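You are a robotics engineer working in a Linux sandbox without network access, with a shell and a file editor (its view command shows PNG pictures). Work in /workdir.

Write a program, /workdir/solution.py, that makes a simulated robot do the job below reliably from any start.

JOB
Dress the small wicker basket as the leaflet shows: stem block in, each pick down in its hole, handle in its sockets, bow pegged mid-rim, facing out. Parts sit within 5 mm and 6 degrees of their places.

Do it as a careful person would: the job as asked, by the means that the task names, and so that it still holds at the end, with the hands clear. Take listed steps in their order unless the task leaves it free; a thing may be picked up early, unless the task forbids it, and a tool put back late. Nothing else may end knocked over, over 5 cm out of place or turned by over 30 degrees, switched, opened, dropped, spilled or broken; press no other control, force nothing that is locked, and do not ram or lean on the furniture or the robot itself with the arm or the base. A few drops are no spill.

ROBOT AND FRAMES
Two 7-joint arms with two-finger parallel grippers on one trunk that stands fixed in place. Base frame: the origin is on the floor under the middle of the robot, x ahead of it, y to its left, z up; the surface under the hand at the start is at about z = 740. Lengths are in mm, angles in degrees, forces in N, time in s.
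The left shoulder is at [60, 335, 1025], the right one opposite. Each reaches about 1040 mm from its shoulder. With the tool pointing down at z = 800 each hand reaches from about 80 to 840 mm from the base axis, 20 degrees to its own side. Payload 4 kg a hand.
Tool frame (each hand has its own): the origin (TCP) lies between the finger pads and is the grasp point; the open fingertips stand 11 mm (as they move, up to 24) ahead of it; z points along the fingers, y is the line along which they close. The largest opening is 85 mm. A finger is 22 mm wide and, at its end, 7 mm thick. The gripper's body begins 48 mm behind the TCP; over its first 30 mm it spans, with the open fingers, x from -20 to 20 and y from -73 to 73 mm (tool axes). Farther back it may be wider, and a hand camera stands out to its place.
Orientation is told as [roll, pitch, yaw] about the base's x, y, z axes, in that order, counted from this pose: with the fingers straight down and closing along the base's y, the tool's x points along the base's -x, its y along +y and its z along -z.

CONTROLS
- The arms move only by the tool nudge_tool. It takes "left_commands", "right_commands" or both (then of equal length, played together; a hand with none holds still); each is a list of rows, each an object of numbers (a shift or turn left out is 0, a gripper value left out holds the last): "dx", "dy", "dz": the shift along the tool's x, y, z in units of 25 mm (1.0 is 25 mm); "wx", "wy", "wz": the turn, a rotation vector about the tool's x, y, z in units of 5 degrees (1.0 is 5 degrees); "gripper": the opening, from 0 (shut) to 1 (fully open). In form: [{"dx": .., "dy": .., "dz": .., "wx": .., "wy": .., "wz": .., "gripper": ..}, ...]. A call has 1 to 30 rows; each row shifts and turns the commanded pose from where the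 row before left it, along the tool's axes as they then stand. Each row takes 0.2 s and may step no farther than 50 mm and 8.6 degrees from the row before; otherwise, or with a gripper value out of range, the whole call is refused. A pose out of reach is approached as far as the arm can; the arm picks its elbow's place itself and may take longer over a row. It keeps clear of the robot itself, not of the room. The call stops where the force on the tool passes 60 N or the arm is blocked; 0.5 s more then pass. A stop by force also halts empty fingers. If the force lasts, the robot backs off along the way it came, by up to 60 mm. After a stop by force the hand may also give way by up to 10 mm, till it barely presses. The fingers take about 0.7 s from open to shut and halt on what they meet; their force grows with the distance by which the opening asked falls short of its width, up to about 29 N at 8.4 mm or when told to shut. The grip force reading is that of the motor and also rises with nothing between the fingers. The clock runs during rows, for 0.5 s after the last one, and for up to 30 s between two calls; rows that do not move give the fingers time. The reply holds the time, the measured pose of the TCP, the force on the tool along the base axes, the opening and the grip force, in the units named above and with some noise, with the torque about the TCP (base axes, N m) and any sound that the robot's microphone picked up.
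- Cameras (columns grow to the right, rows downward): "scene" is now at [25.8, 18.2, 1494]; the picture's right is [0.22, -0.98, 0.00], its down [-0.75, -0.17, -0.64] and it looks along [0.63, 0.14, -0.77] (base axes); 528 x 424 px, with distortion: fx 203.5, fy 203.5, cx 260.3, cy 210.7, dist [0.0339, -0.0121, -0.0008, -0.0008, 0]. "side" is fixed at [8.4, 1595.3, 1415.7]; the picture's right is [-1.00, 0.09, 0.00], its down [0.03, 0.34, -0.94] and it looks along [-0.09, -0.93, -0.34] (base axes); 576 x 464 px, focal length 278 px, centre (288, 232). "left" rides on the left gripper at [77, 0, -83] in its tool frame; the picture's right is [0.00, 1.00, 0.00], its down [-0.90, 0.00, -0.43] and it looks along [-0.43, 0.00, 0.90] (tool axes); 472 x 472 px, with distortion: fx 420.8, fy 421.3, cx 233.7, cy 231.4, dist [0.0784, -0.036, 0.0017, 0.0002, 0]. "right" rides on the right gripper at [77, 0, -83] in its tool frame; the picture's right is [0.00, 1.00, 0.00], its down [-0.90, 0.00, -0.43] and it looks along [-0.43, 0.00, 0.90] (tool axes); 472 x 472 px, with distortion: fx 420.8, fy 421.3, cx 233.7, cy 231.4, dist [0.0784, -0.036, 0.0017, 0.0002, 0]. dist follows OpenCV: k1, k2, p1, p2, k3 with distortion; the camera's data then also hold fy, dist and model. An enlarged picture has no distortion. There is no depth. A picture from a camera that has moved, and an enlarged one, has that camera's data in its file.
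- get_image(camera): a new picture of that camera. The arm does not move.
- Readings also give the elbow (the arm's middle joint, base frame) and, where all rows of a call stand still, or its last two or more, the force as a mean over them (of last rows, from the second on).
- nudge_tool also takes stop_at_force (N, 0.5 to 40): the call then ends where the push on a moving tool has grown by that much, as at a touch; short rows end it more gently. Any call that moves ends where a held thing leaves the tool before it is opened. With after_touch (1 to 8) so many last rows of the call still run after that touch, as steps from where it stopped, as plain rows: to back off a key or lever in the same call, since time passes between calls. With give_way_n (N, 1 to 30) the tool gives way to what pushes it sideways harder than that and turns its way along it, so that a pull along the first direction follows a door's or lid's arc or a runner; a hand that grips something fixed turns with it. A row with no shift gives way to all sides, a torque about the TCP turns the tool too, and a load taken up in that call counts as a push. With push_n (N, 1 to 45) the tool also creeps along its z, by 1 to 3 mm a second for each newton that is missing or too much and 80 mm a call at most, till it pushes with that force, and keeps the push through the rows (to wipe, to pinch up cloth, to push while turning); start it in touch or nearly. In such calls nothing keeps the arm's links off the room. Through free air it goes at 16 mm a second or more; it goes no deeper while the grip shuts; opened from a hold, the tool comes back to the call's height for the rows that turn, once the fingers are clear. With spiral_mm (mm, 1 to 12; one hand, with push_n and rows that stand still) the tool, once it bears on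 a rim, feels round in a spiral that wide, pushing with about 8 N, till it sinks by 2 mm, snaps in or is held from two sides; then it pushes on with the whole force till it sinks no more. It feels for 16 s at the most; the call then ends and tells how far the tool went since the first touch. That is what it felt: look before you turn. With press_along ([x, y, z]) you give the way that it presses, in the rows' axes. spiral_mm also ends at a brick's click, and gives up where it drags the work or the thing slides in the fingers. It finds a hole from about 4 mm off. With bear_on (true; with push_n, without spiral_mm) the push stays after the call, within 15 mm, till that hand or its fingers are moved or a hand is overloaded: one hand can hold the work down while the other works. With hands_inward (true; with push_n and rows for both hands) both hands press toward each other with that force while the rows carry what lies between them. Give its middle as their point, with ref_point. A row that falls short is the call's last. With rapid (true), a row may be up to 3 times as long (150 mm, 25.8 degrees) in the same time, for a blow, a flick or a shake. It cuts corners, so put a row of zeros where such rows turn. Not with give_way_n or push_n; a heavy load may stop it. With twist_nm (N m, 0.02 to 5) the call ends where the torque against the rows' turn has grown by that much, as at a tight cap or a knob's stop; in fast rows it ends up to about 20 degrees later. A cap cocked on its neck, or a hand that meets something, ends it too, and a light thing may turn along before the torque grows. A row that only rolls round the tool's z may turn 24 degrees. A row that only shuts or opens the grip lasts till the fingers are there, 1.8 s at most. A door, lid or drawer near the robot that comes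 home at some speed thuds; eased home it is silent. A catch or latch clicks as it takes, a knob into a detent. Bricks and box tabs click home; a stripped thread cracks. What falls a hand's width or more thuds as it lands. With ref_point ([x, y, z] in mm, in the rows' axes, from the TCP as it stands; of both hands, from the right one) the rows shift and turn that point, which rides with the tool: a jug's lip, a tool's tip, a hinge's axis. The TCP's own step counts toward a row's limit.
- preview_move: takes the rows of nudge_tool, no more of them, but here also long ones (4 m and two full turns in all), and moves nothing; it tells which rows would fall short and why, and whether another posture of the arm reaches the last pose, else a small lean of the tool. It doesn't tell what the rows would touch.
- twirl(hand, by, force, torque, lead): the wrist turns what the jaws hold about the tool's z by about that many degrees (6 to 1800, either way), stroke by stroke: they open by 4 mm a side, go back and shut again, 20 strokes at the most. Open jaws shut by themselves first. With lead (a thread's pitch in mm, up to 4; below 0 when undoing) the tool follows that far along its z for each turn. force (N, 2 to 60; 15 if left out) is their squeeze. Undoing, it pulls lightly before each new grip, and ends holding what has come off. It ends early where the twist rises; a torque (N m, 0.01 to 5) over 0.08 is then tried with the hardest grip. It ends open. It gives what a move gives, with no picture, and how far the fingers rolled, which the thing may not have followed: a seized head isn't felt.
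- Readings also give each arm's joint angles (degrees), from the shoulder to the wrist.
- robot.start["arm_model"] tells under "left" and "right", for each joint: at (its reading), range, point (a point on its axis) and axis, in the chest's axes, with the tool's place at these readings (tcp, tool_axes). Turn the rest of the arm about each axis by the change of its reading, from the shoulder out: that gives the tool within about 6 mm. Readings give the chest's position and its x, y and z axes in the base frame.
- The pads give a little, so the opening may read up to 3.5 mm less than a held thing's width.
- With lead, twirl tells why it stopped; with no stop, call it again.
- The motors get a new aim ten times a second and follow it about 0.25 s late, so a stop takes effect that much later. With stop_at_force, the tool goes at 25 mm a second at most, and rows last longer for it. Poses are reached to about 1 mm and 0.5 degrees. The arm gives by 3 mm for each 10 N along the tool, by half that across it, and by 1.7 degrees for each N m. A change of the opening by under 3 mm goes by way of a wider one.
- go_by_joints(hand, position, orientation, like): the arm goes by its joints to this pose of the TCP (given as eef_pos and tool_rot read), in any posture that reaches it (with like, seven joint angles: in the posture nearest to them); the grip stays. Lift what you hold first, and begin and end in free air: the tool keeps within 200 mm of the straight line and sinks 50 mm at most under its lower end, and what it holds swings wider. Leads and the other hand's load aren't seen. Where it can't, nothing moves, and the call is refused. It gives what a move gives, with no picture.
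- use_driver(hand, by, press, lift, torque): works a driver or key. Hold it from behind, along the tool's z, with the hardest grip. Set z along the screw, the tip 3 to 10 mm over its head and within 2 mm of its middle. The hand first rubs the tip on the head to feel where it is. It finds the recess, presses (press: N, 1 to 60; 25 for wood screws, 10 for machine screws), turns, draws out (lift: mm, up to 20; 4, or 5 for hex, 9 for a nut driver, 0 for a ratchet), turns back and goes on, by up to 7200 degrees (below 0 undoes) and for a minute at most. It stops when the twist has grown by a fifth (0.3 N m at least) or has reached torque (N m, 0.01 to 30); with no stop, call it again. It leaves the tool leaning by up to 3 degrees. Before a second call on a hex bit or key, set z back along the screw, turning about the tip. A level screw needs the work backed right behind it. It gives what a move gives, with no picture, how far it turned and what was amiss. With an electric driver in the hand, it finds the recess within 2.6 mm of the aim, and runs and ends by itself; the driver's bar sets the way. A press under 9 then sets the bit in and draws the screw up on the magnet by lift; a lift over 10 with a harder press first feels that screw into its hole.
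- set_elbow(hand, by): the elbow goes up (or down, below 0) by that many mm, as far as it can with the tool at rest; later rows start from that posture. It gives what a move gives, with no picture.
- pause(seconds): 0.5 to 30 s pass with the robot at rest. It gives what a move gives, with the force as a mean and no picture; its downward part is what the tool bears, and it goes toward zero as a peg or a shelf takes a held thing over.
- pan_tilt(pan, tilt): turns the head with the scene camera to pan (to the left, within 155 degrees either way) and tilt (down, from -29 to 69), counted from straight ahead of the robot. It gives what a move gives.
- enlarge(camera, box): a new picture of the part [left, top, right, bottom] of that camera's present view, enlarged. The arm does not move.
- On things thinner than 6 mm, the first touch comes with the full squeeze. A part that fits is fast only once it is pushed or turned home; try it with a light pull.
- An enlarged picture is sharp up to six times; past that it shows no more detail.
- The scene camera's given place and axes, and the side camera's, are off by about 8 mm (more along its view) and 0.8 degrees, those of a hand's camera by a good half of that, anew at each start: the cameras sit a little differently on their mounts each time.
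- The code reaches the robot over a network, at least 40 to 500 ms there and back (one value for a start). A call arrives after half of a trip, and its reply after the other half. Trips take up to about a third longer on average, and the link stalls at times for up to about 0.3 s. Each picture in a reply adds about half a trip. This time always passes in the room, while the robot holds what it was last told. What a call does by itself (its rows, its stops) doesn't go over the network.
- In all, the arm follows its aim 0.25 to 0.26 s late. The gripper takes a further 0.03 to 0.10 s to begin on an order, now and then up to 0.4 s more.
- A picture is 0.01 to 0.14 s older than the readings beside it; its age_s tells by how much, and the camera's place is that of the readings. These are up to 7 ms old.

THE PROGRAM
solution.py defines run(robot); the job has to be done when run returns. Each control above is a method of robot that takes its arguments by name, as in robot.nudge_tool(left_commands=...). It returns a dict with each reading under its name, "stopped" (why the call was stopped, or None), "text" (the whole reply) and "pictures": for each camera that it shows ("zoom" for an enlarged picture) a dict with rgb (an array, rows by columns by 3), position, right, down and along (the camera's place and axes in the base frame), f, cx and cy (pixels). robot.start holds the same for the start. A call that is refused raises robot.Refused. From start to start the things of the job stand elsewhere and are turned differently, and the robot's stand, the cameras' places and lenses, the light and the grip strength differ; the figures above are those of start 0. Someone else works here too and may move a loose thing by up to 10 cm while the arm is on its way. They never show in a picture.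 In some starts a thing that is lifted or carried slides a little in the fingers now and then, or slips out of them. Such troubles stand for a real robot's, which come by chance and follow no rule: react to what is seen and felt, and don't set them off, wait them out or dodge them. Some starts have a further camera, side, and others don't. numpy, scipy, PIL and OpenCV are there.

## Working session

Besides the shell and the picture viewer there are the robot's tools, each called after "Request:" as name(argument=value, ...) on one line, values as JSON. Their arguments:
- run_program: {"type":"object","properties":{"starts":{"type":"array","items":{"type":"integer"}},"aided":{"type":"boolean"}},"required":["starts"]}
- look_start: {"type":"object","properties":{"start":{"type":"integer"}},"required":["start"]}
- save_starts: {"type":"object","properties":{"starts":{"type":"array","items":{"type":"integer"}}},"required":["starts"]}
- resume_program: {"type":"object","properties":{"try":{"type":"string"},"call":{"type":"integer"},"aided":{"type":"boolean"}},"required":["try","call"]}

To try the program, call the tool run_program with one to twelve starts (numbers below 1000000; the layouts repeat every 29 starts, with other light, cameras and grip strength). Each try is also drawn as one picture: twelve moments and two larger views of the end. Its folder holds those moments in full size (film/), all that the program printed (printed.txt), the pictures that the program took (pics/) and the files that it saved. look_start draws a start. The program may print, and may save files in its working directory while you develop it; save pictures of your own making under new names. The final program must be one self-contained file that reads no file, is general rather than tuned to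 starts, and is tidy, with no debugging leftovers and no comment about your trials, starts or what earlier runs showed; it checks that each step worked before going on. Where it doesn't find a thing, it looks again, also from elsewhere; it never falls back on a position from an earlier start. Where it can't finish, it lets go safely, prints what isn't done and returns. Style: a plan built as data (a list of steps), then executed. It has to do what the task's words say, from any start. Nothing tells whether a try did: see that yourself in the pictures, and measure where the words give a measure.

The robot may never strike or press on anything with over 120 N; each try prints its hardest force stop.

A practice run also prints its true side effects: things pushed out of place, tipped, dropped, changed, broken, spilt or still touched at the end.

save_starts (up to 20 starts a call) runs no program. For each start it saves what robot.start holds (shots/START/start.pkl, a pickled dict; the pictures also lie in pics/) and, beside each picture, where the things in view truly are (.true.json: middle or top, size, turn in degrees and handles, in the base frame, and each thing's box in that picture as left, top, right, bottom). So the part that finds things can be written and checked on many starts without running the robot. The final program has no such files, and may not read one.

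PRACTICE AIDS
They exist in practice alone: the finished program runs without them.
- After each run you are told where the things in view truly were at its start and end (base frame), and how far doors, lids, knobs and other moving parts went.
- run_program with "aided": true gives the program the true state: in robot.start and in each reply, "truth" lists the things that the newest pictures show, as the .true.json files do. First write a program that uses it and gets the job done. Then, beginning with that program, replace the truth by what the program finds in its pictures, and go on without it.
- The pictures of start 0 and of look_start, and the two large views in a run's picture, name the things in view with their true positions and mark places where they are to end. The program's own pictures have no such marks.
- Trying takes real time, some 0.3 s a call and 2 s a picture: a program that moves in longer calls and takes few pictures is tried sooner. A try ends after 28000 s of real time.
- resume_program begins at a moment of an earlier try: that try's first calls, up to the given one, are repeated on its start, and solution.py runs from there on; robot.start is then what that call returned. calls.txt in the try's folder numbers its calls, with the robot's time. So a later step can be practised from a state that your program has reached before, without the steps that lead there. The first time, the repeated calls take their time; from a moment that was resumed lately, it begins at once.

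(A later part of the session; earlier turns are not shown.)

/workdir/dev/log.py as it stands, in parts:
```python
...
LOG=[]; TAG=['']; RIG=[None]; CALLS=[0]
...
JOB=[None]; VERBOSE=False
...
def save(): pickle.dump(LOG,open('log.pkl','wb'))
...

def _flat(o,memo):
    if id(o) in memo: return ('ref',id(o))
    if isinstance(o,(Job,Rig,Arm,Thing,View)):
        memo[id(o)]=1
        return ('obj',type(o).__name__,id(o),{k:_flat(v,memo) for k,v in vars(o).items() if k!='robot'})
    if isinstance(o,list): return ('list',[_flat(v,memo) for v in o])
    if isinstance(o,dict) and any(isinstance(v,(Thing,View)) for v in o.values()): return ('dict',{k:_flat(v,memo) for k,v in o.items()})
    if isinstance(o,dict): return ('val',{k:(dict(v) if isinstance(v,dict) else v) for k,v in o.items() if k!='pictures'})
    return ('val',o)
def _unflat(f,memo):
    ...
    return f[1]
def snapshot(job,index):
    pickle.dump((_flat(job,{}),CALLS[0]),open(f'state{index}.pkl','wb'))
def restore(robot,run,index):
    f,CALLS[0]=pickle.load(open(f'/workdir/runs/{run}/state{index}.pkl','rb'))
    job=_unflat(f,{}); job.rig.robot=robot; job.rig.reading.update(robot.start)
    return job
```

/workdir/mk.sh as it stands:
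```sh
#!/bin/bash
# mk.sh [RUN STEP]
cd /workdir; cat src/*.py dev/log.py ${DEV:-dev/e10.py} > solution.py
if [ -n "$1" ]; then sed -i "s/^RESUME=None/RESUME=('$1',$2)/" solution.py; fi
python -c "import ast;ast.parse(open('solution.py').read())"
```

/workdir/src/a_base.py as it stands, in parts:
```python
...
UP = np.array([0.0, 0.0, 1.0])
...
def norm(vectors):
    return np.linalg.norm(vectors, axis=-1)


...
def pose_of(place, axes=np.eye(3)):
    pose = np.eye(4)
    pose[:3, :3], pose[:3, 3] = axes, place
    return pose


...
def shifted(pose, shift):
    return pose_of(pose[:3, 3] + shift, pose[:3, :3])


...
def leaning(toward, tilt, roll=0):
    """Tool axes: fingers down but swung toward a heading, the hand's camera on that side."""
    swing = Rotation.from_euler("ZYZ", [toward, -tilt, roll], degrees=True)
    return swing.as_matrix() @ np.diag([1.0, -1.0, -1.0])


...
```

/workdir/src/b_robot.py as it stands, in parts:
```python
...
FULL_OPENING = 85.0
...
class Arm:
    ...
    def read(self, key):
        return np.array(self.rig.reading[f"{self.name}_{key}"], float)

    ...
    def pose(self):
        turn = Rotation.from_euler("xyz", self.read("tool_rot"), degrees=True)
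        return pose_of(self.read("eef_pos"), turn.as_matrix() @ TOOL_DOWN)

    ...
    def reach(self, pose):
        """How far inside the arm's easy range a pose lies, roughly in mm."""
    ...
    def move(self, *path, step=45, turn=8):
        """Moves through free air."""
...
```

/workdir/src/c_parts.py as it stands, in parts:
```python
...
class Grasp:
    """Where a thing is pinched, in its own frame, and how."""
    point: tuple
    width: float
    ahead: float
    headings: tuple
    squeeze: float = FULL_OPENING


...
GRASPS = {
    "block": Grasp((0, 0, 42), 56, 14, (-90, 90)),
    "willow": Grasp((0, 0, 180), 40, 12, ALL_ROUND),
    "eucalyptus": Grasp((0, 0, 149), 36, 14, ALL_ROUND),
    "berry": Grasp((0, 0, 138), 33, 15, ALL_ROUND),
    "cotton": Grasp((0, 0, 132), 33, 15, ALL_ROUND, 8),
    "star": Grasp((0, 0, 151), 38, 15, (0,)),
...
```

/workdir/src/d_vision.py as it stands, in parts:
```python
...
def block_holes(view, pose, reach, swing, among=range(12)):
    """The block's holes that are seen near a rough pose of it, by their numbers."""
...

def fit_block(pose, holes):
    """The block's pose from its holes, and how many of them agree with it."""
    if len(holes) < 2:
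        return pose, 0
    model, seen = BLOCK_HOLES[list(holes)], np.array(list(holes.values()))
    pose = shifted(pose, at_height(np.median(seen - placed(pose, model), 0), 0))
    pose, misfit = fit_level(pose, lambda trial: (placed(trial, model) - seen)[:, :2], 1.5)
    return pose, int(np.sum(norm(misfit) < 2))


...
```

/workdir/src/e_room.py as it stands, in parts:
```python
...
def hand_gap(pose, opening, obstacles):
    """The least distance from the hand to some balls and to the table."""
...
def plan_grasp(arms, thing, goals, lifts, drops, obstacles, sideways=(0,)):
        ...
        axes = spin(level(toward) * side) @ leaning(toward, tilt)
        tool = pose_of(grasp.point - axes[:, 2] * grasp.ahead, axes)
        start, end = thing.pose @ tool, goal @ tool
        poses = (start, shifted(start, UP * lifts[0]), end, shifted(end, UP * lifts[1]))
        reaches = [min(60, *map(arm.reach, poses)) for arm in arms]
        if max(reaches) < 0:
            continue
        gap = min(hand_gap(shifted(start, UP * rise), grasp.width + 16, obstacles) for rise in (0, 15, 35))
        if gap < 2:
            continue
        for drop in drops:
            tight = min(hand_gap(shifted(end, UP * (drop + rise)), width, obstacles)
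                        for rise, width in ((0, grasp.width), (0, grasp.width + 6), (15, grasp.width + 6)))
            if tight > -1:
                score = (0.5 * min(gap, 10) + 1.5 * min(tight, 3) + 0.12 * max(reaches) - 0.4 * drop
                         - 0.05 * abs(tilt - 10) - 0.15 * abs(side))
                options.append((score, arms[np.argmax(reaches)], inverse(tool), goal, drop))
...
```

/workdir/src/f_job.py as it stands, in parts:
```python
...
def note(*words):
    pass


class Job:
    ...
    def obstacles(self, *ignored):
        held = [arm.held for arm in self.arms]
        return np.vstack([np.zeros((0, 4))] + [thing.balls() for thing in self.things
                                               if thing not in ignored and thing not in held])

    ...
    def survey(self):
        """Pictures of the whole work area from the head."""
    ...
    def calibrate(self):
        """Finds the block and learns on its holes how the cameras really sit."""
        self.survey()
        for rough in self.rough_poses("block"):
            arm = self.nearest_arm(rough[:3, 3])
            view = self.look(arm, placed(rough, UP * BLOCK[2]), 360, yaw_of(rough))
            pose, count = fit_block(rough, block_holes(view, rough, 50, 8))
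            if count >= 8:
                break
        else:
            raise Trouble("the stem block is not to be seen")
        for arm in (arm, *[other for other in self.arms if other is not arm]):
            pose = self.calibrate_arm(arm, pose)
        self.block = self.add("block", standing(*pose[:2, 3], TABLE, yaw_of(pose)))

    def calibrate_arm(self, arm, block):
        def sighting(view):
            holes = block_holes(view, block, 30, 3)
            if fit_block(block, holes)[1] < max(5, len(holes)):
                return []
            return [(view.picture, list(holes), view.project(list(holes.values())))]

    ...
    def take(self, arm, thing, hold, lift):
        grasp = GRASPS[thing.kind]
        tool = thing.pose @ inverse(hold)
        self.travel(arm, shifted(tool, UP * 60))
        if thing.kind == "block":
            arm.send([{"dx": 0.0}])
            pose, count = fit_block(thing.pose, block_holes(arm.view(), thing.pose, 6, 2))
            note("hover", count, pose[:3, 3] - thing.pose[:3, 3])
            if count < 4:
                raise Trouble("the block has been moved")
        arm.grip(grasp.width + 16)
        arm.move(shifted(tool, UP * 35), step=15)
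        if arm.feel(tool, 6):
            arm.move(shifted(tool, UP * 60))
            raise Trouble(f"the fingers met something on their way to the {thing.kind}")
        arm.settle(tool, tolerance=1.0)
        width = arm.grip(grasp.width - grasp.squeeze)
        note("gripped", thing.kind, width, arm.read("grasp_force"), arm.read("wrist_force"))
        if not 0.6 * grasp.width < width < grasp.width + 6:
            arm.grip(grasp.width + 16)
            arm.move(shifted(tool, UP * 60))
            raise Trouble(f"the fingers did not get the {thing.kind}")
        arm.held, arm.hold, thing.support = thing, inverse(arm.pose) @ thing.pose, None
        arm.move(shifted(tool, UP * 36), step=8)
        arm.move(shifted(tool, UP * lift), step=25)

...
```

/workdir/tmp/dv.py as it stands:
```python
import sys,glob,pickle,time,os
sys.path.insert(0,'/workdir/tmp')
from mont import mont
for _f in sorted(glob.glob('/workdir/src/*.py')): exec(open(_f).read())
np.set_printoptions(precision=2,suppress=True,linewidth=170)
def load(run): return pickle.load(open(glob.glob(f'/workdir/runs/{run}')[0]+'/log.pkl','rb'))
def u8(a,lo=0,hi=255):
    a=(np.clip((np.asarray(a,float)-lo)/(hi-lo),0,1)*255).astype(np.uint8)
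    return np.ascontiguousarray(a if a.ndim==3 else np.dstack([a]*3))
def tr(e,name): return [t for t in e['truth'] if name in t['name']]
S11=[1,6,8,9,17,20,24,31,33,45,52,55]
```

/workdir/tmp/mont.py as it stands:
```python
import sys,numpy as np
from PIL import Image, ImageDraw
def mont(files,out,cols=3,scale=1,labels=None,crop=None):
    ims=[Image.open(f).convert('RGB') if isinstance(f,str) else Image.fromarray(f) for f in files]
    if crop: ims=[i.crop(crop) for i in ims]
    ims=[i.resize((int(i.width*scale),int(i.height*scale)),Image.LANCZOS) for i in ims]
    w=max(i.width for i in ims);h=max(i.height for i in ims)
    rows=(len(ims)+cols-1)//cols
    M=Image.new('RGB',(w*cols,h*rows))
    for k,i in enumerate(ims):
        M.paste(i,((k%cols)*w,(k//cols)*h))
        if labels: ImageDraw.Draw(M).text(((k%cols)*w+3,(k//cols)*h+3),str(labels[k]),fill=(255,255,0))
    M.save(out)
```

View /workdir/tmp/a.png

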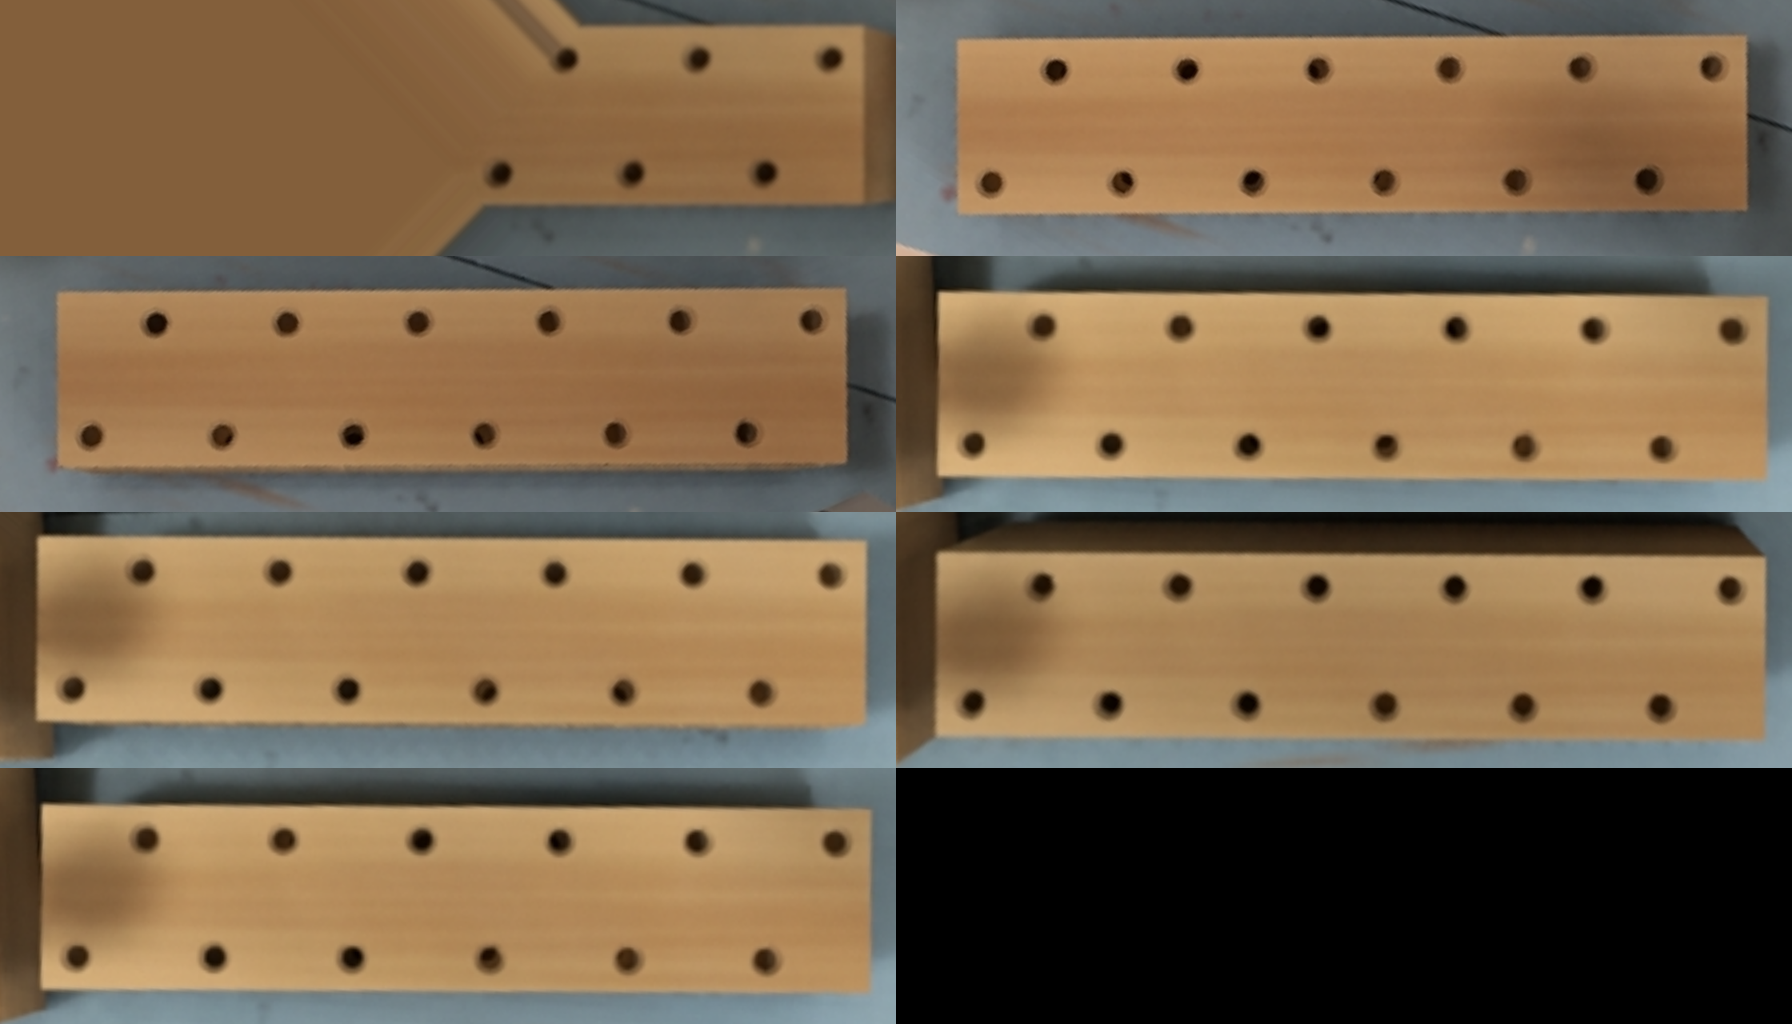

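```bash
cd /workdir && cat >> tmp/dv.py <<'EOF'
_src=open('/workdir/dev/log.py').read()
exec(_src[_src.index('def _flat'):_src.index('def snapshot')])
def state(run,i):
    return _unflat(pickle.load(open(glob.glob(f'/workdir/runs/{run}')[0]+f'/state{i}.pkl','rb'))[0],{})
EOF
cat > tmp/t8.py <<'EOF'
exec(open('/workdir/tmp/dv.py').read())
job=state('020_start0',6)
goal=shifted(job.basket.pose,UP*6); ob=job.obstacles(job.block)
g=GRASPS['block']
for toward in (-90,90):
  for tilt in (0,10,20):
    axes=leaning(toward,tilt); tool=pose_of(g.point-axes[:,2]*g.ahead,axes); end=goal@tool; start=job.block.pose@tool
    print(toward,tilt,[round(min(a.reach(p) for p in (start,end,shifted(end,UP*120)))) for a in job.arms],round(hand_gap(start,72,ob),1),end[2,3],[(d,round(hand_gap(shifted(end,UP*d),56,ob),1),round(hand_gap(shifted(end,UP*d),62,ob),1)) for d in (10,20,26,32,38,44,50,60)])
EOF
python tmp/t8.py; grep -h -E "seated|gripped block" runs/014*/out.txt runs/020_start9/out.txt; grep -n "block" dev/e7.py dev/e8.py dev/e9.py | head -20
```

```text
-90 0 [92, -47] 0.1 802.0 [(10, np.float64(-10.0), np.float64(-13.0)), (20, np.float64(-7.0), np.float64(-5.3)), (26, np.float64(-1.0), np.float64(0.7)), (32, np.float64(5.0), np.float64(3.0)), (38, np.float64(6.2), np.float64(3.7)), (44, np.float64(8.3), np.float64(6.0)), (50, np.float64(9.0), np.float64(6.0)), (60, np.float64(9.8), np.float64(7.8))]
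-90 10 [96, -80] -0.6 801.7873085421709 [(10, np.float64(-10.0), np.float64(-13.0)), (20, np.float64(-10.0), np.float64(-8.6)), (26, np.float64(-5.0), np.float64(-3.3)), (32, np.float64(1.0), np.float64(2.7)), (38, np.float64(6.2), np.float64(3.5)), (44, np.float64(7.7), np.float64(5.9)), (50, np.float64(9.0), np.float64(6.0)), (60, np.float64(9.3), np.float64(7.0))]
-90 20 [104, -112] -1.3 801.1556966910027 [(10, np.float64(-10.0), np.float64(-13.0)), (20, np.float64(-10.0), np.float64(-12.0)), (26, np.float64(-8.8), np.float64(-7.1)), (32, np.float64(-3.6), np.float64(-2.3)), (38, np.float64(2.1), np.float64(3.3)), (44, np.float64(7.1), np.float64(4.9)), (50, np.float64(9.0), np.float64(6.0)), (60, np.float64(9.1), np.float64(6.4))]
90 0 [92, -47] 0.1 802.0 [(10, np.float64(-10.0), np.float64(-13.0)), (20, np.float64(-7.0), np.float64(-5.3)), (26, np.float64(-1.0), np.float64(0.7)), (32, np.float64(5.0), np.float64(3.0)), (38, np.float64(6.2), np.float64(3.7)), (44, np.float64(8.3), np.float64(6.0)), (50, np.float64(9.0), np.float64(6.0)), (60, np.float64(9.8), np.float64(7.8))]
90 10 [71, -15] 0.9 801.7873085421709 [(10, np.float64(-10.0), np.float64(-13.0)), (20, np.float64(-10.0), np.float64(-8.6)), (26, np.float64(-5.0), np.float64(-3.3)), (32, np.float64(1.0), np.float64(2.7)), (38, np.float64(6.2), np.float64(3.5)), (44, np.float64(7.7), np.float64(5.9)), (50, np.float64(9.0), np.float64(6.0)), (60, np.float64(9.3), np.float64(7.0))]
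90 20 [50, 17] 1.4 801.1556966910027 [(10, np.float64(-10.0), np.float64(-13.0)), (20, np.float64(-10.0), np.float64(-12.0)), (26, np.float64(-8.8), np.float64(-7.1)), (32, np.float64(-3.6), np.float64(-2.3)), (38, np.float64(2.1), np.float64(3.3)), (44, np.float64(7.1), np.float64(4.9)), (50, np.float64(9.0), np.float64(6.0)), (60, np.float64(9.1), np.float64(6.4))]
 132 gripped block 55.80 28.8 [-0.7 -0.4  0.2]
 151 seated [-0.2  0.3  0. ] -0.62
 135 gripped block 56.30 23.1 [ 0.3 -0.3 -0.3]
 156 seated [0. 0. 0.] -0.14
dev/e8.py:23:    P=look(L,'block',g('block')[0],785,300)
dev/e8.py:35:    look(R,'block',g('block')[0],785,300,az=20)
```

```bash
cd /workdir && python - <<'EOF'
def sub(p,*pairs):
    s=open(p).read()
    for a,b in pairs:
        assert a in s,(p,a)
        s=s.replace(a,b)
    open(p,'w').write(s)
sub('src/d_vision.py',('def fit_block(pose, holes):','def fit_block(pose, holes, slack=2):'),('norm(misfit) < 2))','norm(misfit) < slack))'))
sub('src/f_job.py',('block_holes(view, rough, 50, 8))','block_holes(view, rough, 50, 8), 6)'),
 ('fit_block(block, holes)[1] <','fit_block(block, holes, 7)[1] <'),
 ('grasp.width + 16','grasp.width + grasp.room'))
sub('src/e_room.py',('grasp.width + 16','grasp.width + grasp.room'),('if gap < 2:','if gap < 0.5:'))
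sub('src/c_parts.py',('    squeeze: float = FULL_OPENING\n','    room: float = 16\n    squeeze: float = FULL_OPENING\n'),
 ('56, 14, (-90, 90))','56, 14, (-90, 90), room=10)'),('ALL_ROUND, 8)','ALL_ROUND, squeeze=13)'))
EOF
cat > tmp/sub.py <<'EOF'
def sub(p,*pairs):
    p='/workdir/'+p; s=open(p).read()
    for a,b in pairs:
        assert a in s,(p,a)
        s=s.replace(a,b)
    open(p,'w').write(s)
def cut(p,a,b,new):
    p='/workdir/'+p; s=open(p).read(); i=s.index(a); j=s.index(b,i) if b else len(s)
    open(p,'w').write(s[:i]+new+s[j:])
EOF
cat > dev/e10.py <<'EOF'

RESUME=None
def run(robot):
    job=restore(robot,*RESUME) if RESUME else Job(robot)
    JOB[0]=job
    plan=[(job.get_ready,),(job.calibrate,),(job.find_racks,),(job.find_handle,),(job.find_bow,),(job.find_basket,),(job.seat_block,)]
    plan+=[(job.plant,i) for i in (2,3,1,4,0,5,7,10,6,11,9,8)]+[(job.fit_handle,),(job.peg_bow,),(job.finish,)]
    try:
        for i,(f,*a) in enumerate(plan):
            if RESUME and i<RESUME[1]: continue
            TAG[0]=f.__name__+str(a); note('==',i,TAG[0],'call',CALLS[0],'pic',len(LOG)); snapshot(job,i)
            for attempt in range(3):
                try:
                    f(*a); break
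                except Slipped as t:
                    note('SLIP',t)
                    for arm in job.arms:
                        if arm.held:
                            kind=arm.held.kind; note(arm.pose[:3,3],(arm.pose@arm.hold)[:3,3]); job.things.remove(arm.held); arm.held=None
                            arm.move(shifted(arm.aim,UP*60))
                    job.survey()
                    note([(t['name'],t['centre'],t['tilt']) for t in job.rig.reading['truth'] if kind[:4] in t['name']])
                    if i==6: raise
                    break
                except Trouble as t:
                    note('TROUBLE',t)
                    if attempt==2 and not any(a.held for a in job.arms) and i>6: break
                    if attempt==2 or (i>18 and any(a.held for a in job.arms)): raise
    except Exception:
        note(traceback.format_exc()[-500:])
    save()
EOF
./mk.sh; python - <<'EOF'
import glob,json,numpy as np
for d in sorted(glob.glob('/workdir/shots/*'),key=lambda d:int(d.split('/')[-1]))[:29]:
    f=glob.glob(d+'/pics/*scene.true.json')
    T=json.load(open(f[0])); T=T if isinstance(T,list) else T.get('things',T)
    print(T if d.endswith('/999') else '',end='')
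    try:
        b=[t for t in T if 'block' in t['name']][0]; k=[t for t in T if 'basket' in t['name'] and 'handle' not in t['name']][0]
        key=[x for x in b if x in('centre','middle')][0]
        print(d.split('/')[-1],np.round(np.array(k[key][:2])-b[key][:2]),end='; ')
    except Exception as e: print('?',end=' ')
EOF
```

```text
0 [135. -49.]; 1 [169.  22.]; 2 [144.  -5.]; 3 [181.  72.]; 4 [168. -20.]; 5 [146.  23.]; 6 [134. -73.]; 7 [172.  31.]; 8 [163.  53.]; 9 [148.  22.]; 10 [195. -66.]; 11 [215.  26.]; 12 [204.  -6.]; 13 [175.  22.]; 14 [167. -40.]; 15 [144. -20.]; 16 [153. -25.]; 17 [177.   2.]; 18 [163.  -9.]; 19 [127. -22.]; 20 [163.  45.]; 21 [146. -28.]; 22 [125.  36.]; 23 [128.  -9.]; 24 [191.  46.]; 25 [148.  19.]; 26 [138.  -7.]; 27 [147.   4.]; 28 [207.  28.]; 
```

Request:
run_program(starts=[0,1,6,8,20,24], aided=true)

```text
start 0: the program ran to its end; ended at 863 s after 578 calls; force stops 0; side effects: none; picture: runs/021_start0/film.png
truly, at the start (base frame, mm): small wicker basket middle [623.0, 144.0, 795.0], turned -87.0 degrees; drilled stem block middle [488.0, 193.0, 762.0], turned -90.0 degrees; red berry pick middle [495.0, -141.0, 827.0], turned -90.0 degrees; cotton boll pick middle [420.0, 383.0, 825.0], turned -90.0 degrees; yellow star pick middle [421.0, -64.0, 833.0], turned -90.0 degrees; yellow star pick middle [496.0, 460.0, 833.0], turned -90.0 degrees; cotton boll pick middle [420.0, -141.0, 825.0], turned -90.0 degrees; red berry pick middle [421.0, 459.0, 827.0], turned -90.0 degrees; eucalyptus pick middle [494.0, 383.0, 835.0], turned -90.0 degrees; willow leaf pick middle [569.0, -64.0, 853.0], turned -90.0 degrees; willow leaf pick middle [569.0, 460.0, 853.0], turned -90.0 degrees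; willow leaf pick middle [569.0, -140.0, 853.0], turned -90.0 degrees; willow leaf pick middle [569.0, 385.0, 853.0], turned -90.0 degrees; eucalyptus pick middle [494.0, -65.0, 835.0], turned -90.0 degrees; twisted basket handle middle [555.0, 558.0, 849.0], turned 0.0 degrees; pegged gingham bow middle [539.0, -238.0, 826.0], turned -90.0 degrees
truly, at the end (base frame, mm): small wicker basket middle [622.0, 144.0, 795.0], turned -87.0 degrees; drilled stem block middle [622.0, 145.0, 768.0], turned -87.0 degrees; red berry pick middle [611.0, 49.0, 834.0], turned -99.0 degrees; cotton boll pick middle [600.0, 215.0, 831.0], turned -87.0 degrees; yellow star pick middle [603.0, 134.0, 840.0], turned -89.0 degrees; yellow star pick middle [601.0, 175.0, 840.0], turned -90.0 degrees; cotton boll pick middle [607.0, 89.0, 831.0], turned -87.0 degrees; red berry pick middle [500.0, 210.0, 750.0], turned 55.0 degrees; eucalyptus pick middle [634.0, 238.0, 842.0], turned -86.0 degrees; willow leaf pick middle [637.0, 155.0, 860.0], turned -87.0 degrees; willow leaf pick middle [646.0, 73.0, 860.0], turned -87.0 degrees; willow leaf pick middle [644.0, 115.0, 860.0], turned -87.0 degrees; willow leaf pick middle [635.0, 197.0, 860.0], turned -87.0 degrees; eucalyptus pick middle [646.0, 29.0, 842.0], turned -87.0 degrees; twisted basket handle middle [622.0, 144.0, 911.0], turned -87.0 degrees; pegged gingham bow middle [562.0, 134.0, 824.0], turned -87.0 degrees

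start 1: the program ran to its end; ended at 363 s after 244 calls; force stops 0; side effects: sprig pick is still touched; picture: runs/021_start1/film.png
truly, at the start (base frame, mm): small wicker basket middle [655.0, 114.0, 795.0], turned -90.0 degrees; drilled stem block middle [486.0, 92.0, 762.0], turned -72.0 degrees; red berry pick middle [545.0, -191.0, 827.0], turned -90.0 degrees; cotton boll pick middle [470.0, 333.0, 825.0], turned -90.0 degrees; yellow star pick middle [471.0, -114.0, 833.0], turned -90.0 degrees; yellow star pick middle [546.0, 410.0, 833.0], turned -90.0 degrees; cotton boll pick middle [470.0, -191.0, 825.0], turned -90.0 degrees; red berry pick middle [471.0, 409.0, 827.0], turned -90.0 degrees; eucalyptus pick middle [544.0, 333.0, 835.0], turned -90.0 degrees; willow leaf pick middle [619.0, -114.0, 853.0], turned -90.0 degrees; willow leaf pick middle [619.0, 410.0, 853.0], turned -90.0 degrees; willow leaf pick middle [619.0, -190.0, 853.0], turned -90.0 degrees; willow leaf pick middle [619.0, 335.0, 853.0], turned -90.0 degrees; eucalyptus pick middle [544.0, -115.0, 835.0], turned -90.0 degrees; twisted basket handle middle [605.0, 508.0, 849.0], turned 0.0 degrees; pegged gingham bow middle [589.0, -288.0, 826.0], turned -90.0 degrees
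truly, at the end (base frame, mm): small wicker basket middle [655.0, 115.0, 795.0], turned -90.0 degrees; drilled stem block middle [655.0, 115.0, 768.0], turned -90.0 degrees; red berry pick middle [545.0, -191.0, 827.0], turned -90.0 degrees; cotton boll pick middle [470.0, 333.0, 825.0], turned -90.0 degrees; yellow star pick middle [471.0, -114.0, 833.0], turned -90.0 degrees; yellow star pick middle [546.0, 410.0, 833.0], turned -90.0 degrees; cotton boll pick middle [470.0, -191.0, 825.0], turned -90.0 degrees; red berry pick middle [471.0, 409.0, 827.0], turned -90.0 degrees; eucalyptus pick middle [544.0, 333.0, 835.0], turned -90.0 degrees; willow leaf pick middle [670.0, 83.0, 860.0], turned -94.0 degrees; willow leaf pick middle [673.0, 168.0, 860.0], turned -89.0 degrees; willow leaf pick middle [515.0, 36.0, 864.0], turned 136.0 degrees; willow leaf pick middle [675.0, 126.0, 860.0], turned -91.0 degrees; eucalyptus pick middle [544.0, -115.0, 835.0], turned -90.0 degrees; twisted basket handle middle [605.0, 508.0, 849.0], turned 0.0 degrees; pegged gingham bow middle [589.0, -288.0, 826.0], turned -90.0 degrees

start 6: the program ran to its end; ended at 597 s after 377 calls; force stops 0; side effects: none; picture: runs/021_start6/film.png
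truly, at the start (base frame, mm): small wicker basket middle [666.0, 147.0, 795.0], turned -86.0 degrees; drilled stem block middle [532.0, 220.0, 762.0], turned -93.0 degrees; red berry pick middle [595.0, -141.0, 827.0], turned -90.0 degrees; cotton boll pick middle [520.0, 383.0, 825.0], turned -90.0 degrees; yellow star pick middle [521.0, -64.0, 833.0], turned -90.0 degrees; yellow star pick middle [596.0, 460.0, 833.0], turned -90.0 degrees; cotton boll pick middle [520.0, -141.0, 825.0], turned -90.0 degrees; red berry pick middle [521.0, 459.0, 827.0], turned -90.0 degrees; eucalyptus pick middle [594.0, 383.0, 835.0], turned -90.0 degrees; willow leaf pick middle [669.0, -64.0, 853.0], turned -90.0 degrees; willow leaf pick middle [669.0, 460.0, 853.0], turned -90.0 degrees; willow leaf pick middle [669.0, -140.0, 853.0], turned -90.0 degrees; willow leaf pick middle [669.0, 385.0, 853.0], turned -90.0 degrees; eucalyptus pick middle [594.0, -65.0, 835.0], turned -90.0 degrees; twisted basket handle middle [655.0, 558.0, 849.0], turned 0.0 degrees; pegged gingham bow middle [639.0, -238.0, 826.0], turned -90.0 degrees
truly, at the end (base frame, mm): small wicker basket middle [665.0, 147.0, 795.0], turned -86.0 degrees; drilled stem block middle [665.0, 148.0, 768.0], turned -86.0 degrees; red berry pick middle [595.0, -141.0, 827.0], turned -90.0 degrees; cotton boll pick middle [520.0, 383.0, 825.0], turned -90.0 degrees; yellow star pick middle [521.0, -63.0, 833.0], turned -87.0 degrees; yellow star pick middle [596.0, 460.0, 833.0], turned -90.0 degrees; cotton boll pick middle [643.0, 220.0, 831.0], turned -86.0 degrees; red berry pick middle [521.0, 459.0, 827.0], turned -90.0 degrees; eucalyptus pick middle [594.0, 383.0, 835.0], turned -90.0 degrees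; willow leaf pick middle [683.0, 162.0, 860.0], turned -87.0 degrees; willow leaf pick middle [669.0, 460.0, 853.0], turned -90.0 degrees; willow leaf pick middle [669.0, -140.0, 853.0], turned -90.0 degrees; willow leaf pick middle [669.0, 385.0, 853.0], turned -90.0 degrees; eucalyptus pick middle [678.0, 243.0, 842.0], turned -90.0 degrees; twisted basket handle middle [655.0, 558.0, 849.0], turned 0.0 degrees; pegged gingham bow middle [639.0, -238.0, 826.0], turned -90.0 degrees

start 8: the program ran to its end; ended at 365 s after 248 calls; force stops 0; side effects: sprig pick is still touched; picture: runs/021_start8/film.png
truly, at the start (base frame, mm): small wicker basket middle [733.0, 115.0, 795.0], turned -92.0 degrees; drilled stem block middle [570.0, 62.0, 762.0], turned -86.0 degrees; red berry pick middle [645.0, -191.0, 827.0], turned -90.0 degrees; cotton boll pick middle [570.0, 333.0, 825.0], turned -90.0 degrees; yellow star pick middle [571.0, -114.0, 833.0], turned -90.0 degrees; yellow star pick middle [646.0, 410.0, 833.0], turned -90.0 degrees; cotton boll pick middle [570.0, -191.0, 825.0], turned -90.0 degrees; red berry pick middle [571.0, 409.0, 827.0], turned -90.0 degrees; eucalyptus pick middle [644.0, 333.0, 835.0], turned -90.0 degrees; willow leaf pick middle [719.0, -114.0, 853.0], turned -90.0 degrees; willow leaf pick middle [719.0, 410.0, 853.0], turned -90.0 degrees; willow leaf pick middle [719.0, -190.0, 853.0], turned -90.0 degrees; willow leaf pick middle [719.0, 335.0, 853.0], turned -90.0 degrees; eucalyptus pick middle [644.0, -115.0, 835.0], turned -90.0 degrees; twisted basket handle middle [705.0, 508.0, 849.0], turned 0.0 degrees; pegged gingham bow middle [689.0, -288.0, 826.0], turned -90.0 degrees
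truly, at the end (base frame, mm): small wicker basket middle [733.0, 115.0, 795.0], turned -92.0 degrees; drilled stem block middle [734.0, 116.0, 768.0], turned -92.0 degrees; red berry pick middle [645.0, -191.0, 827.0], turned -90.0 degrees; cotton boll pick middle [570.0, 333.0, 825.0], turned -90.0 degrees; yellow star pick middle [571.0, -114.0, 833.0], turned -90.0 degrees; yellow star pick middle [646.0, 410.0, 833.0], turned -90.0 degrees; cotton boll pick middle [570.0, -191.0, 825.0], turned -90.0 degrees; red berry pick middle [571.0, 409.0, 827.0], turned -90.0 degrees; eucalyptus pick middle [644.0, 333.0, 835.0], turned -90.0 degrees; willow leaf pick middle [584.0, -2.0, 753.0], turned -23.0 degrees; willow leaf pick middle [752.0, 167.0, 860.0], turned -93.0 degrees; willow leaf pick middle [601.0, 41.0, 858.0], turned 164.0 degrees; willow leaf pick middle [754.0, 125.0, 860.0], turned -91.0 degrees; eucalyptus pick middle [644.0, -115.0, 835.0], turned -90.0 degrees; twisted basket handle middle [705.0, 508.0, 849.0], turned 0.0 degrees; pegged gingham bow middle [689.0, -288.0, 826.0], turned -90.0 degrees

start 20: the program ran to its end; ended at 732 s after 530 calls; force stops 0; side effects: basket arch is still touched; picture: runs/021_start20/film.png
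truly, at the start (base frame, mm): small wicker basket middle [611.0, 174.0, 795.0], turned -105.0 degrees; drilled stem block middle [448.0, 129.0, 762.0], turned -92.0 degrees; red berry pick middle [495.0, -141.0, 827.0], turned -90.0 degrees; cotton boll pick middle [420.0, 383.0, 825.0], turned -90.0 degrees; yellow star pick middle [421.0, -64.0, 833.0], turned -90.0 degrees; yellow star pick middle [496.0, 460.0, 833.0], turned -90.0 degrees; cotton boll pick middle [420.0, -141.0, 825.0], turned -90.0 degrees; red berry pick middle [421.0, 459.0, 827.0], turned -90.0 degrees; eucalyptus pick middle [494.0, 383.0, 835.0], turned -90.0 degrees; willow leaf pick middle [569.0, -64.0, 853.0], turned -90.0 degrees; willow leaf pick middle [569.0, 460.0, 853.0], turned -90.0 degrees; willow leaf pick middle [569.0, -140.0, 853.0], turned -90.0 degrees; willow leaf pick middle [569.0, 385.0, 853.0], turned -90.0 degrees; eucalyptus pick middle [494.0, -65.0, 835.0], turned -90.0 degrees; twisted basket handle middle [555.0, 558.0, 849.0], turned 0.0 degrees; pegged gingham bow middle [539.0, -238.0, 826.0], turned -90.0 degrees
truly, at the end (base frame, mm): small wicker basket middle [611.0, 174.0, 795.0], turned -105.0 degrees; drilled stem block middle [611.0, 174.0, 768.0], turned -105.0 degrees; red berry pick middle [469.0, 213.0, 750.0], turned 71.0 degrees; cotton boll pick middle [419.0, 383.0, 824.0], turned -96.0 degrees; yellow star pick middle [567.0, 145.0, 776.0], turned 176.0 degrees; yellow star pick middle [603.0, 208.0, 840.0], turned -104.0 degrees; cotton boll pick middle [581.0, 126.0, 831.0], turned -104.0 degrees; red berry pick middle [623.0, 288.0, 834.0], turned -106.0 degrees; eucalyptus pick middle [652.0, 260.0, 842.0], turned -104.0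 degrees; willow leaf pick middle [621.0, 141.0, 860.0], turned -116.0 degrees; willow leaf pick middle [644.0, 218.0, 860.0], turned -105.0 degrees; willow leaf pick middle [611.0, 97.0, 860.0], turned -105.0 degrees; willow leaf pick middle [630.0, 180.0, 860.0], turned -110.0 degrees; eucalyptus pick middle [599.0, 57.0, 842.0], turned -106.0 degrees; twisted basket handle middle [382.0, 156.0, 887.0], turned 55.0 degrees; pegged gingham bow middle [539.0, -238.0, 826.0], turned -90.0 degrees

start 24: the program ran to its end; ended at 94 s after 60 calls; force stops 0; side effects: none; picture: runs/021_start24/film.png
truly, at the start (base frame, mm): small wicker basket middle [535.0, 55.0, 795.0], turned -93.0 degrees; drilled stem block middle [344.0, 9.0, 762.0], turned -70.0 degrees; red berry pick middle [395.0, -241.0, 827.0], turned -90.0 degrees; cotton boll pick middle [320.0, 283.0, 825.0], turned -90.0 degrees; yellow star pick middle [321.0, -164.0, 833.0], turned -90.0 degrees; yellow star pick middle [396.0, 360.0, 833.0], turned -90.0 degrees; cotton boll pick middle [320.0, -241.0, 825.0], turned -90.0 degrees; red berry pick middle [321.0, 359.0, 827.0], turned -90.0 degrees; eucalyptus pick middle [394.0, 283.0, 835.0], turned -90.0 degrees; willow leaf pick middle [469.0, -164.0, 853.0], turned -90.0 degrees; willow leaf pick middle [469.0, 360.0, 853.0], turned -90.0 degrees; willow leaf pick middle [469.0, -240.0, 853.0], turned -90.0 degrees; willow leaf pick middle [469.0, 285.0, 853.0], turned -90.0 degrees; eucalyptus pick middle [394.0, -165.0, 835.0], turned -90.0 degrees; twisted basket handle middle [455.0, 458.0, 849.0], turned 0.0 degrees; pegged gingham bow middle [439.0, -338.0, 826.0], turned -90.0 degrees
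truly, at the end (base frame, mm): small wicker basket middle [535.0, 55.0, 795.0], turned -93.0 degrees; drilled stem block middle [344.0, 9.0, 762.0], turned -70.0 degrees; red berry pick middle [395.0, -241.0, 827.0], turned -90.0 degrees; cotton boll pick middle [320.0, 283.0, 825.0], turned -90.0 degrees; yellow star pick middle [321.0, -164.0, 833.0], turned -90.0 degrees; yellow star pick middle [396.0, 360.0, 833.0], turned -90.0 degrees; cotton boll pick middle [320.0, -241.0, 825.0], turned -90.0 degrees; red berry pick middle [321.0, 359.0, 827.0], turned -90.0 degrees; eucalyptus pick middle [394.0, 283.0, 835.0], turned -90.0 degrees; willow leaf pick middle [469.0, -164.0, 853.0], turned -90.0 degrees; willow leaf pick middle [469.0, 360.0, 853.0], turned -90.0 degrees; willow leaf pick middle [469.0, -240.0, 853.0], turned -90.0 degrees; willow leaf pick middle [469.0, 285.0, 853.0], turned -90.0 degrees; eucalyptus pick middle [394.0, -165.0, 835.0], turned -90.0 degrees; twisted basket handle middle [455.0, 458.0, 849.0], turned 0.0 degrees; pegged gingham bow middle [439.0, -338.0, 826.0], turned -90.0 degrees
```

```bash
cd /workdir; for s in 0 1 6 8 20 24; do echo "--- $s"; grep -E "TROUBLE|SLIP|STOP|SOUND|Traceback|\[\(" runs/021_start$s/out.txt | cut -c1-260 | sed 's/; the commanded.*//' | uniq -f1; done; echo; sed -n '/plant\[7\]/,$p' runs/021_start0/out.txt | grep -v -E "==|hover|hole" | cut -c1-160
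```

```text
--- 0
 551 STOP nudge_tool stopped in row 1 (left hand): the held thing left the tool
 551 SLIP the berry left the fingers
 555 [('red berry pick', [495.0, -141.0, 827.0], 1), ('red berry pick', [500.0, 210.0, 750.0], 85)]
 599 TROUBLE the stem missed its hole
--- 1
 340 TROUBLE the held willow is not to be seen
 363 Traceback (most recent call last):  File "solution.py", line 1321, in run    f(*a); break    ~^^^^  File "solution.py", line 1189, in plant    self.measure_hold(arm, np.zeros((1, 3)), 3, 75)    ~~~~~~~~~~~~~~~~~^^^^^^^^^^^^^^^^^^^^^^^^^^^^^^  File "soluti
--- 6
 239 TROUBLE the fingers did not get the willow
 455 TROUBLE the fingers did not get the eucalyptus
 570 TROUBLE the held cotton is not to be seen
 597 Traceback (most recent call last):  File "solution.py", line 1321, in run    f(*a); break    ~^^^^  File "solution.py", line 1189, in plant    self.measure_hold(arm, np.zeros((1, 3)), 3, 75)    ~~~~~~~~~~~~~~~~~^^^^^^^^^^^^^^^^^^^^^^^^^^^^^^  File "soluti
--- 8
 227 STOP nudge_tool stopped in row 8 (right hand): the held thing left the tool
 227 SLIP the willow left the fingers
 232 [('willow leaf pick', [584.0, -2.0, 753.0], 84), ('willow leaf pick', [719.0, 410.0, 853.0], 1), ('willow leaf pick', [719.0, -190.0, 853.0], 1), ('willow leaf pick', [754.0, 125.0, 860.0], 2)]
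 276 TROUBLE the stem missed its hole
 342 TROUBLE no free way for the right hand
--- 20
 173 TROUBLE the stem missed its hole
 423 TROUBLE no free way for the right hand
 470 STOP nudge_tool stopped in row 5 (left hand): the held thing left the tool
 470 SLIP the cotton left the fingers
 474 [('cotton boll pick', [420.0, 384.0, 825.0], 1), ('cotton boll pick', [420.0, -141.0, 825.0], 0)]
 556 TROUBLE the stem missed its hole
 603 STOP nudge_tool stopped in row 1 (left hand): the held thing left the tool
 603 SLIP the berry left the fingers
 607 [('red berry pick', [469.0, 213.0, 750.0], 85), ('red berry pick', [623.0, 288.0, 834.0], 2)]
 732 TROUBLE no free way for the left hand
--- 24
  41 TROUBLE the left hand did not arrive: None

 421 plant 7 cotton left az 0.00 tilt 10.00 drop 3
 440 gripped cotton 22.40 4.5 [-0.5  0.9  1.5]
 454 hold 3 [[ 0.4 -0.1  1.4]] [-0.7 -0.3 -0. ] 0.17
 465 in False [ 0.2 -1.1  3.1] [-0.2  0.2 -0.6]
 476 touch -0.60 [ 0.8 -0.4  0. ]
 477 plant 10 cotton left az 0.00 tilt 15.00 drop 0
 492 gripped cotton 22.50 4.2 [0.9 0.8 2.2]
 507 hold 3 [[-0.2  0.4  0.9]] [-0.3 -0.2  0. ] 0.09
 518 in True [ 1.  -0.   1.7] [1.3 0.2 0.3]
 522 plant 6 berry left az -60.00 tilt 10.00 drop 0
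 537 gripped berry 27.70 28.8 [-0.6  0.4  1.2]
 551 STOP nudge_tool stopped in row 1 (left hand): the held thing left the tool; the commanded pose is now the measured one
 551 SLIP the berry left the fingers
 551 [475.3 184.9 922.6] [462.  176.9 770. ]
 555 [('red berry pick', [495.0, -141.0, 827.0], 1), ('red berry pick', [500.0, 210.0, 750.0], 85)]
 555 plant 11 berry left az 0.00 tilt 10.00 drop 12
 573 gripped berry 29.90 28.7 [1.3 0.9 2.3]
 587 hold 3 [[0.5 1.  0.4]] [-0.5 -0.   0. ] 0.23
 597 in True [ 0.4  0.3 35. ] [-0.9  0.1  0.2]
 611 hold 3 [[-10.1  -4.8   2.5]] [-2.8  3.  -0. ] 0.53
 622 in False [ 0.1 -0.2 12.6] [-0.2  1.  -0.1]
 632 touch 0.20 [0.3 0.6 0.5]
 634 plant 9 star left az 0.00 tilt 5.00 drop 3
 647 gripped star 37.30 29.0 [0.6 0.  0.1]
 661 hold 3 [[-0.7  0.2  0.2]] [0.  0.9 0. ] 0.19
 674 in False [-0.6  0.4  2.6] [-1.1 -1.  -0.3]
 684 touch 0.30 [-0.5  0.   1.2]
 685 plant 8 star left az 0.00 tilt 5.00 drop 15
 698 gripped star 38.00 29.0 [-0.2 -0.6 -0.4]
 712 hold 3 [[-1.  -7.3  1.5]] [-3.8 -0.   0. ] 1.47
 721 in True [ 0.7  0.3 32. ] [ 0.  -0.3  1. ]
 734 hold 3 [[-0.2 -2.3  0. ]] [ 0.2  1.3 -0. ] 0.32
 747 in False [-0.2  0.6 15.1] [ 0.5  0.8 -0.6]
 757 touch -4.70 [ 0.5 -1.3  1.7]
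 763 basket [622.4 144.6 740. ] 2.89 0.93
 781 gripped handle 13.60 29.1 [ 0.3  0.3 -0.4]
 814 hold 6 [[ 0.5 -0.7  2.4] [ 0.5 -0.8  1.2]] [ 0.2 -0.2  0. ] 0.48
 823 settled [[-0.2 -0.2 33.9] [ 0.3 -0.2 33.2]]
 826 in True [[ 0.4 -0.1 -2.8] [ 0.4 -0.1 -4. ]] [-0.7  0.2 -0.3]
 830 bow right az 40.00 tilt 25.00
 843 gripped bow 19.40 28.8 [-2.   1.5  1.8]
 854 in True [ 0.2  1.  27.3] [ 0.4  0.7 -0.1]
```

```bash
cd /workdir && cat > tmp/t9.py <<'EOF'
exec(open('/workdir/tmp/dv.py').read())
L=load('021_start0')
for i,e in enumerate(L[-17:]): print(len(L)-17+i,e['cam'],e['tag'],[(t['centre'],t['tilt'],t['yaw']) for t in tr(e,'bow')] if 'peg' in e['tag'] or 'fin' in e['tag'] else '')
n=len(L)
mont([np.ascontiguousarray(L[i]['pic']['rgb'][...,:3]) for i in (n-11,n-10,n-9,n-7,n-5,n-3,n-2,n-1)],'/workdir/tmp/a.png',4,0.95)
EOF
python tmp/t9.py | tail -5
```

```text
104 scene fit_handle[] 
105 scene fit_handle[] 
106 right peg_bow[] [([540.0, -247.0, 896.0], 8, -81.0)]
107 scene peg_bow[] [([559.0, 131.0, 895.0], 8, -78.0)]
108 scene finish[] [([562.0, 134.0, 824.0], 9, -87.0)]
```

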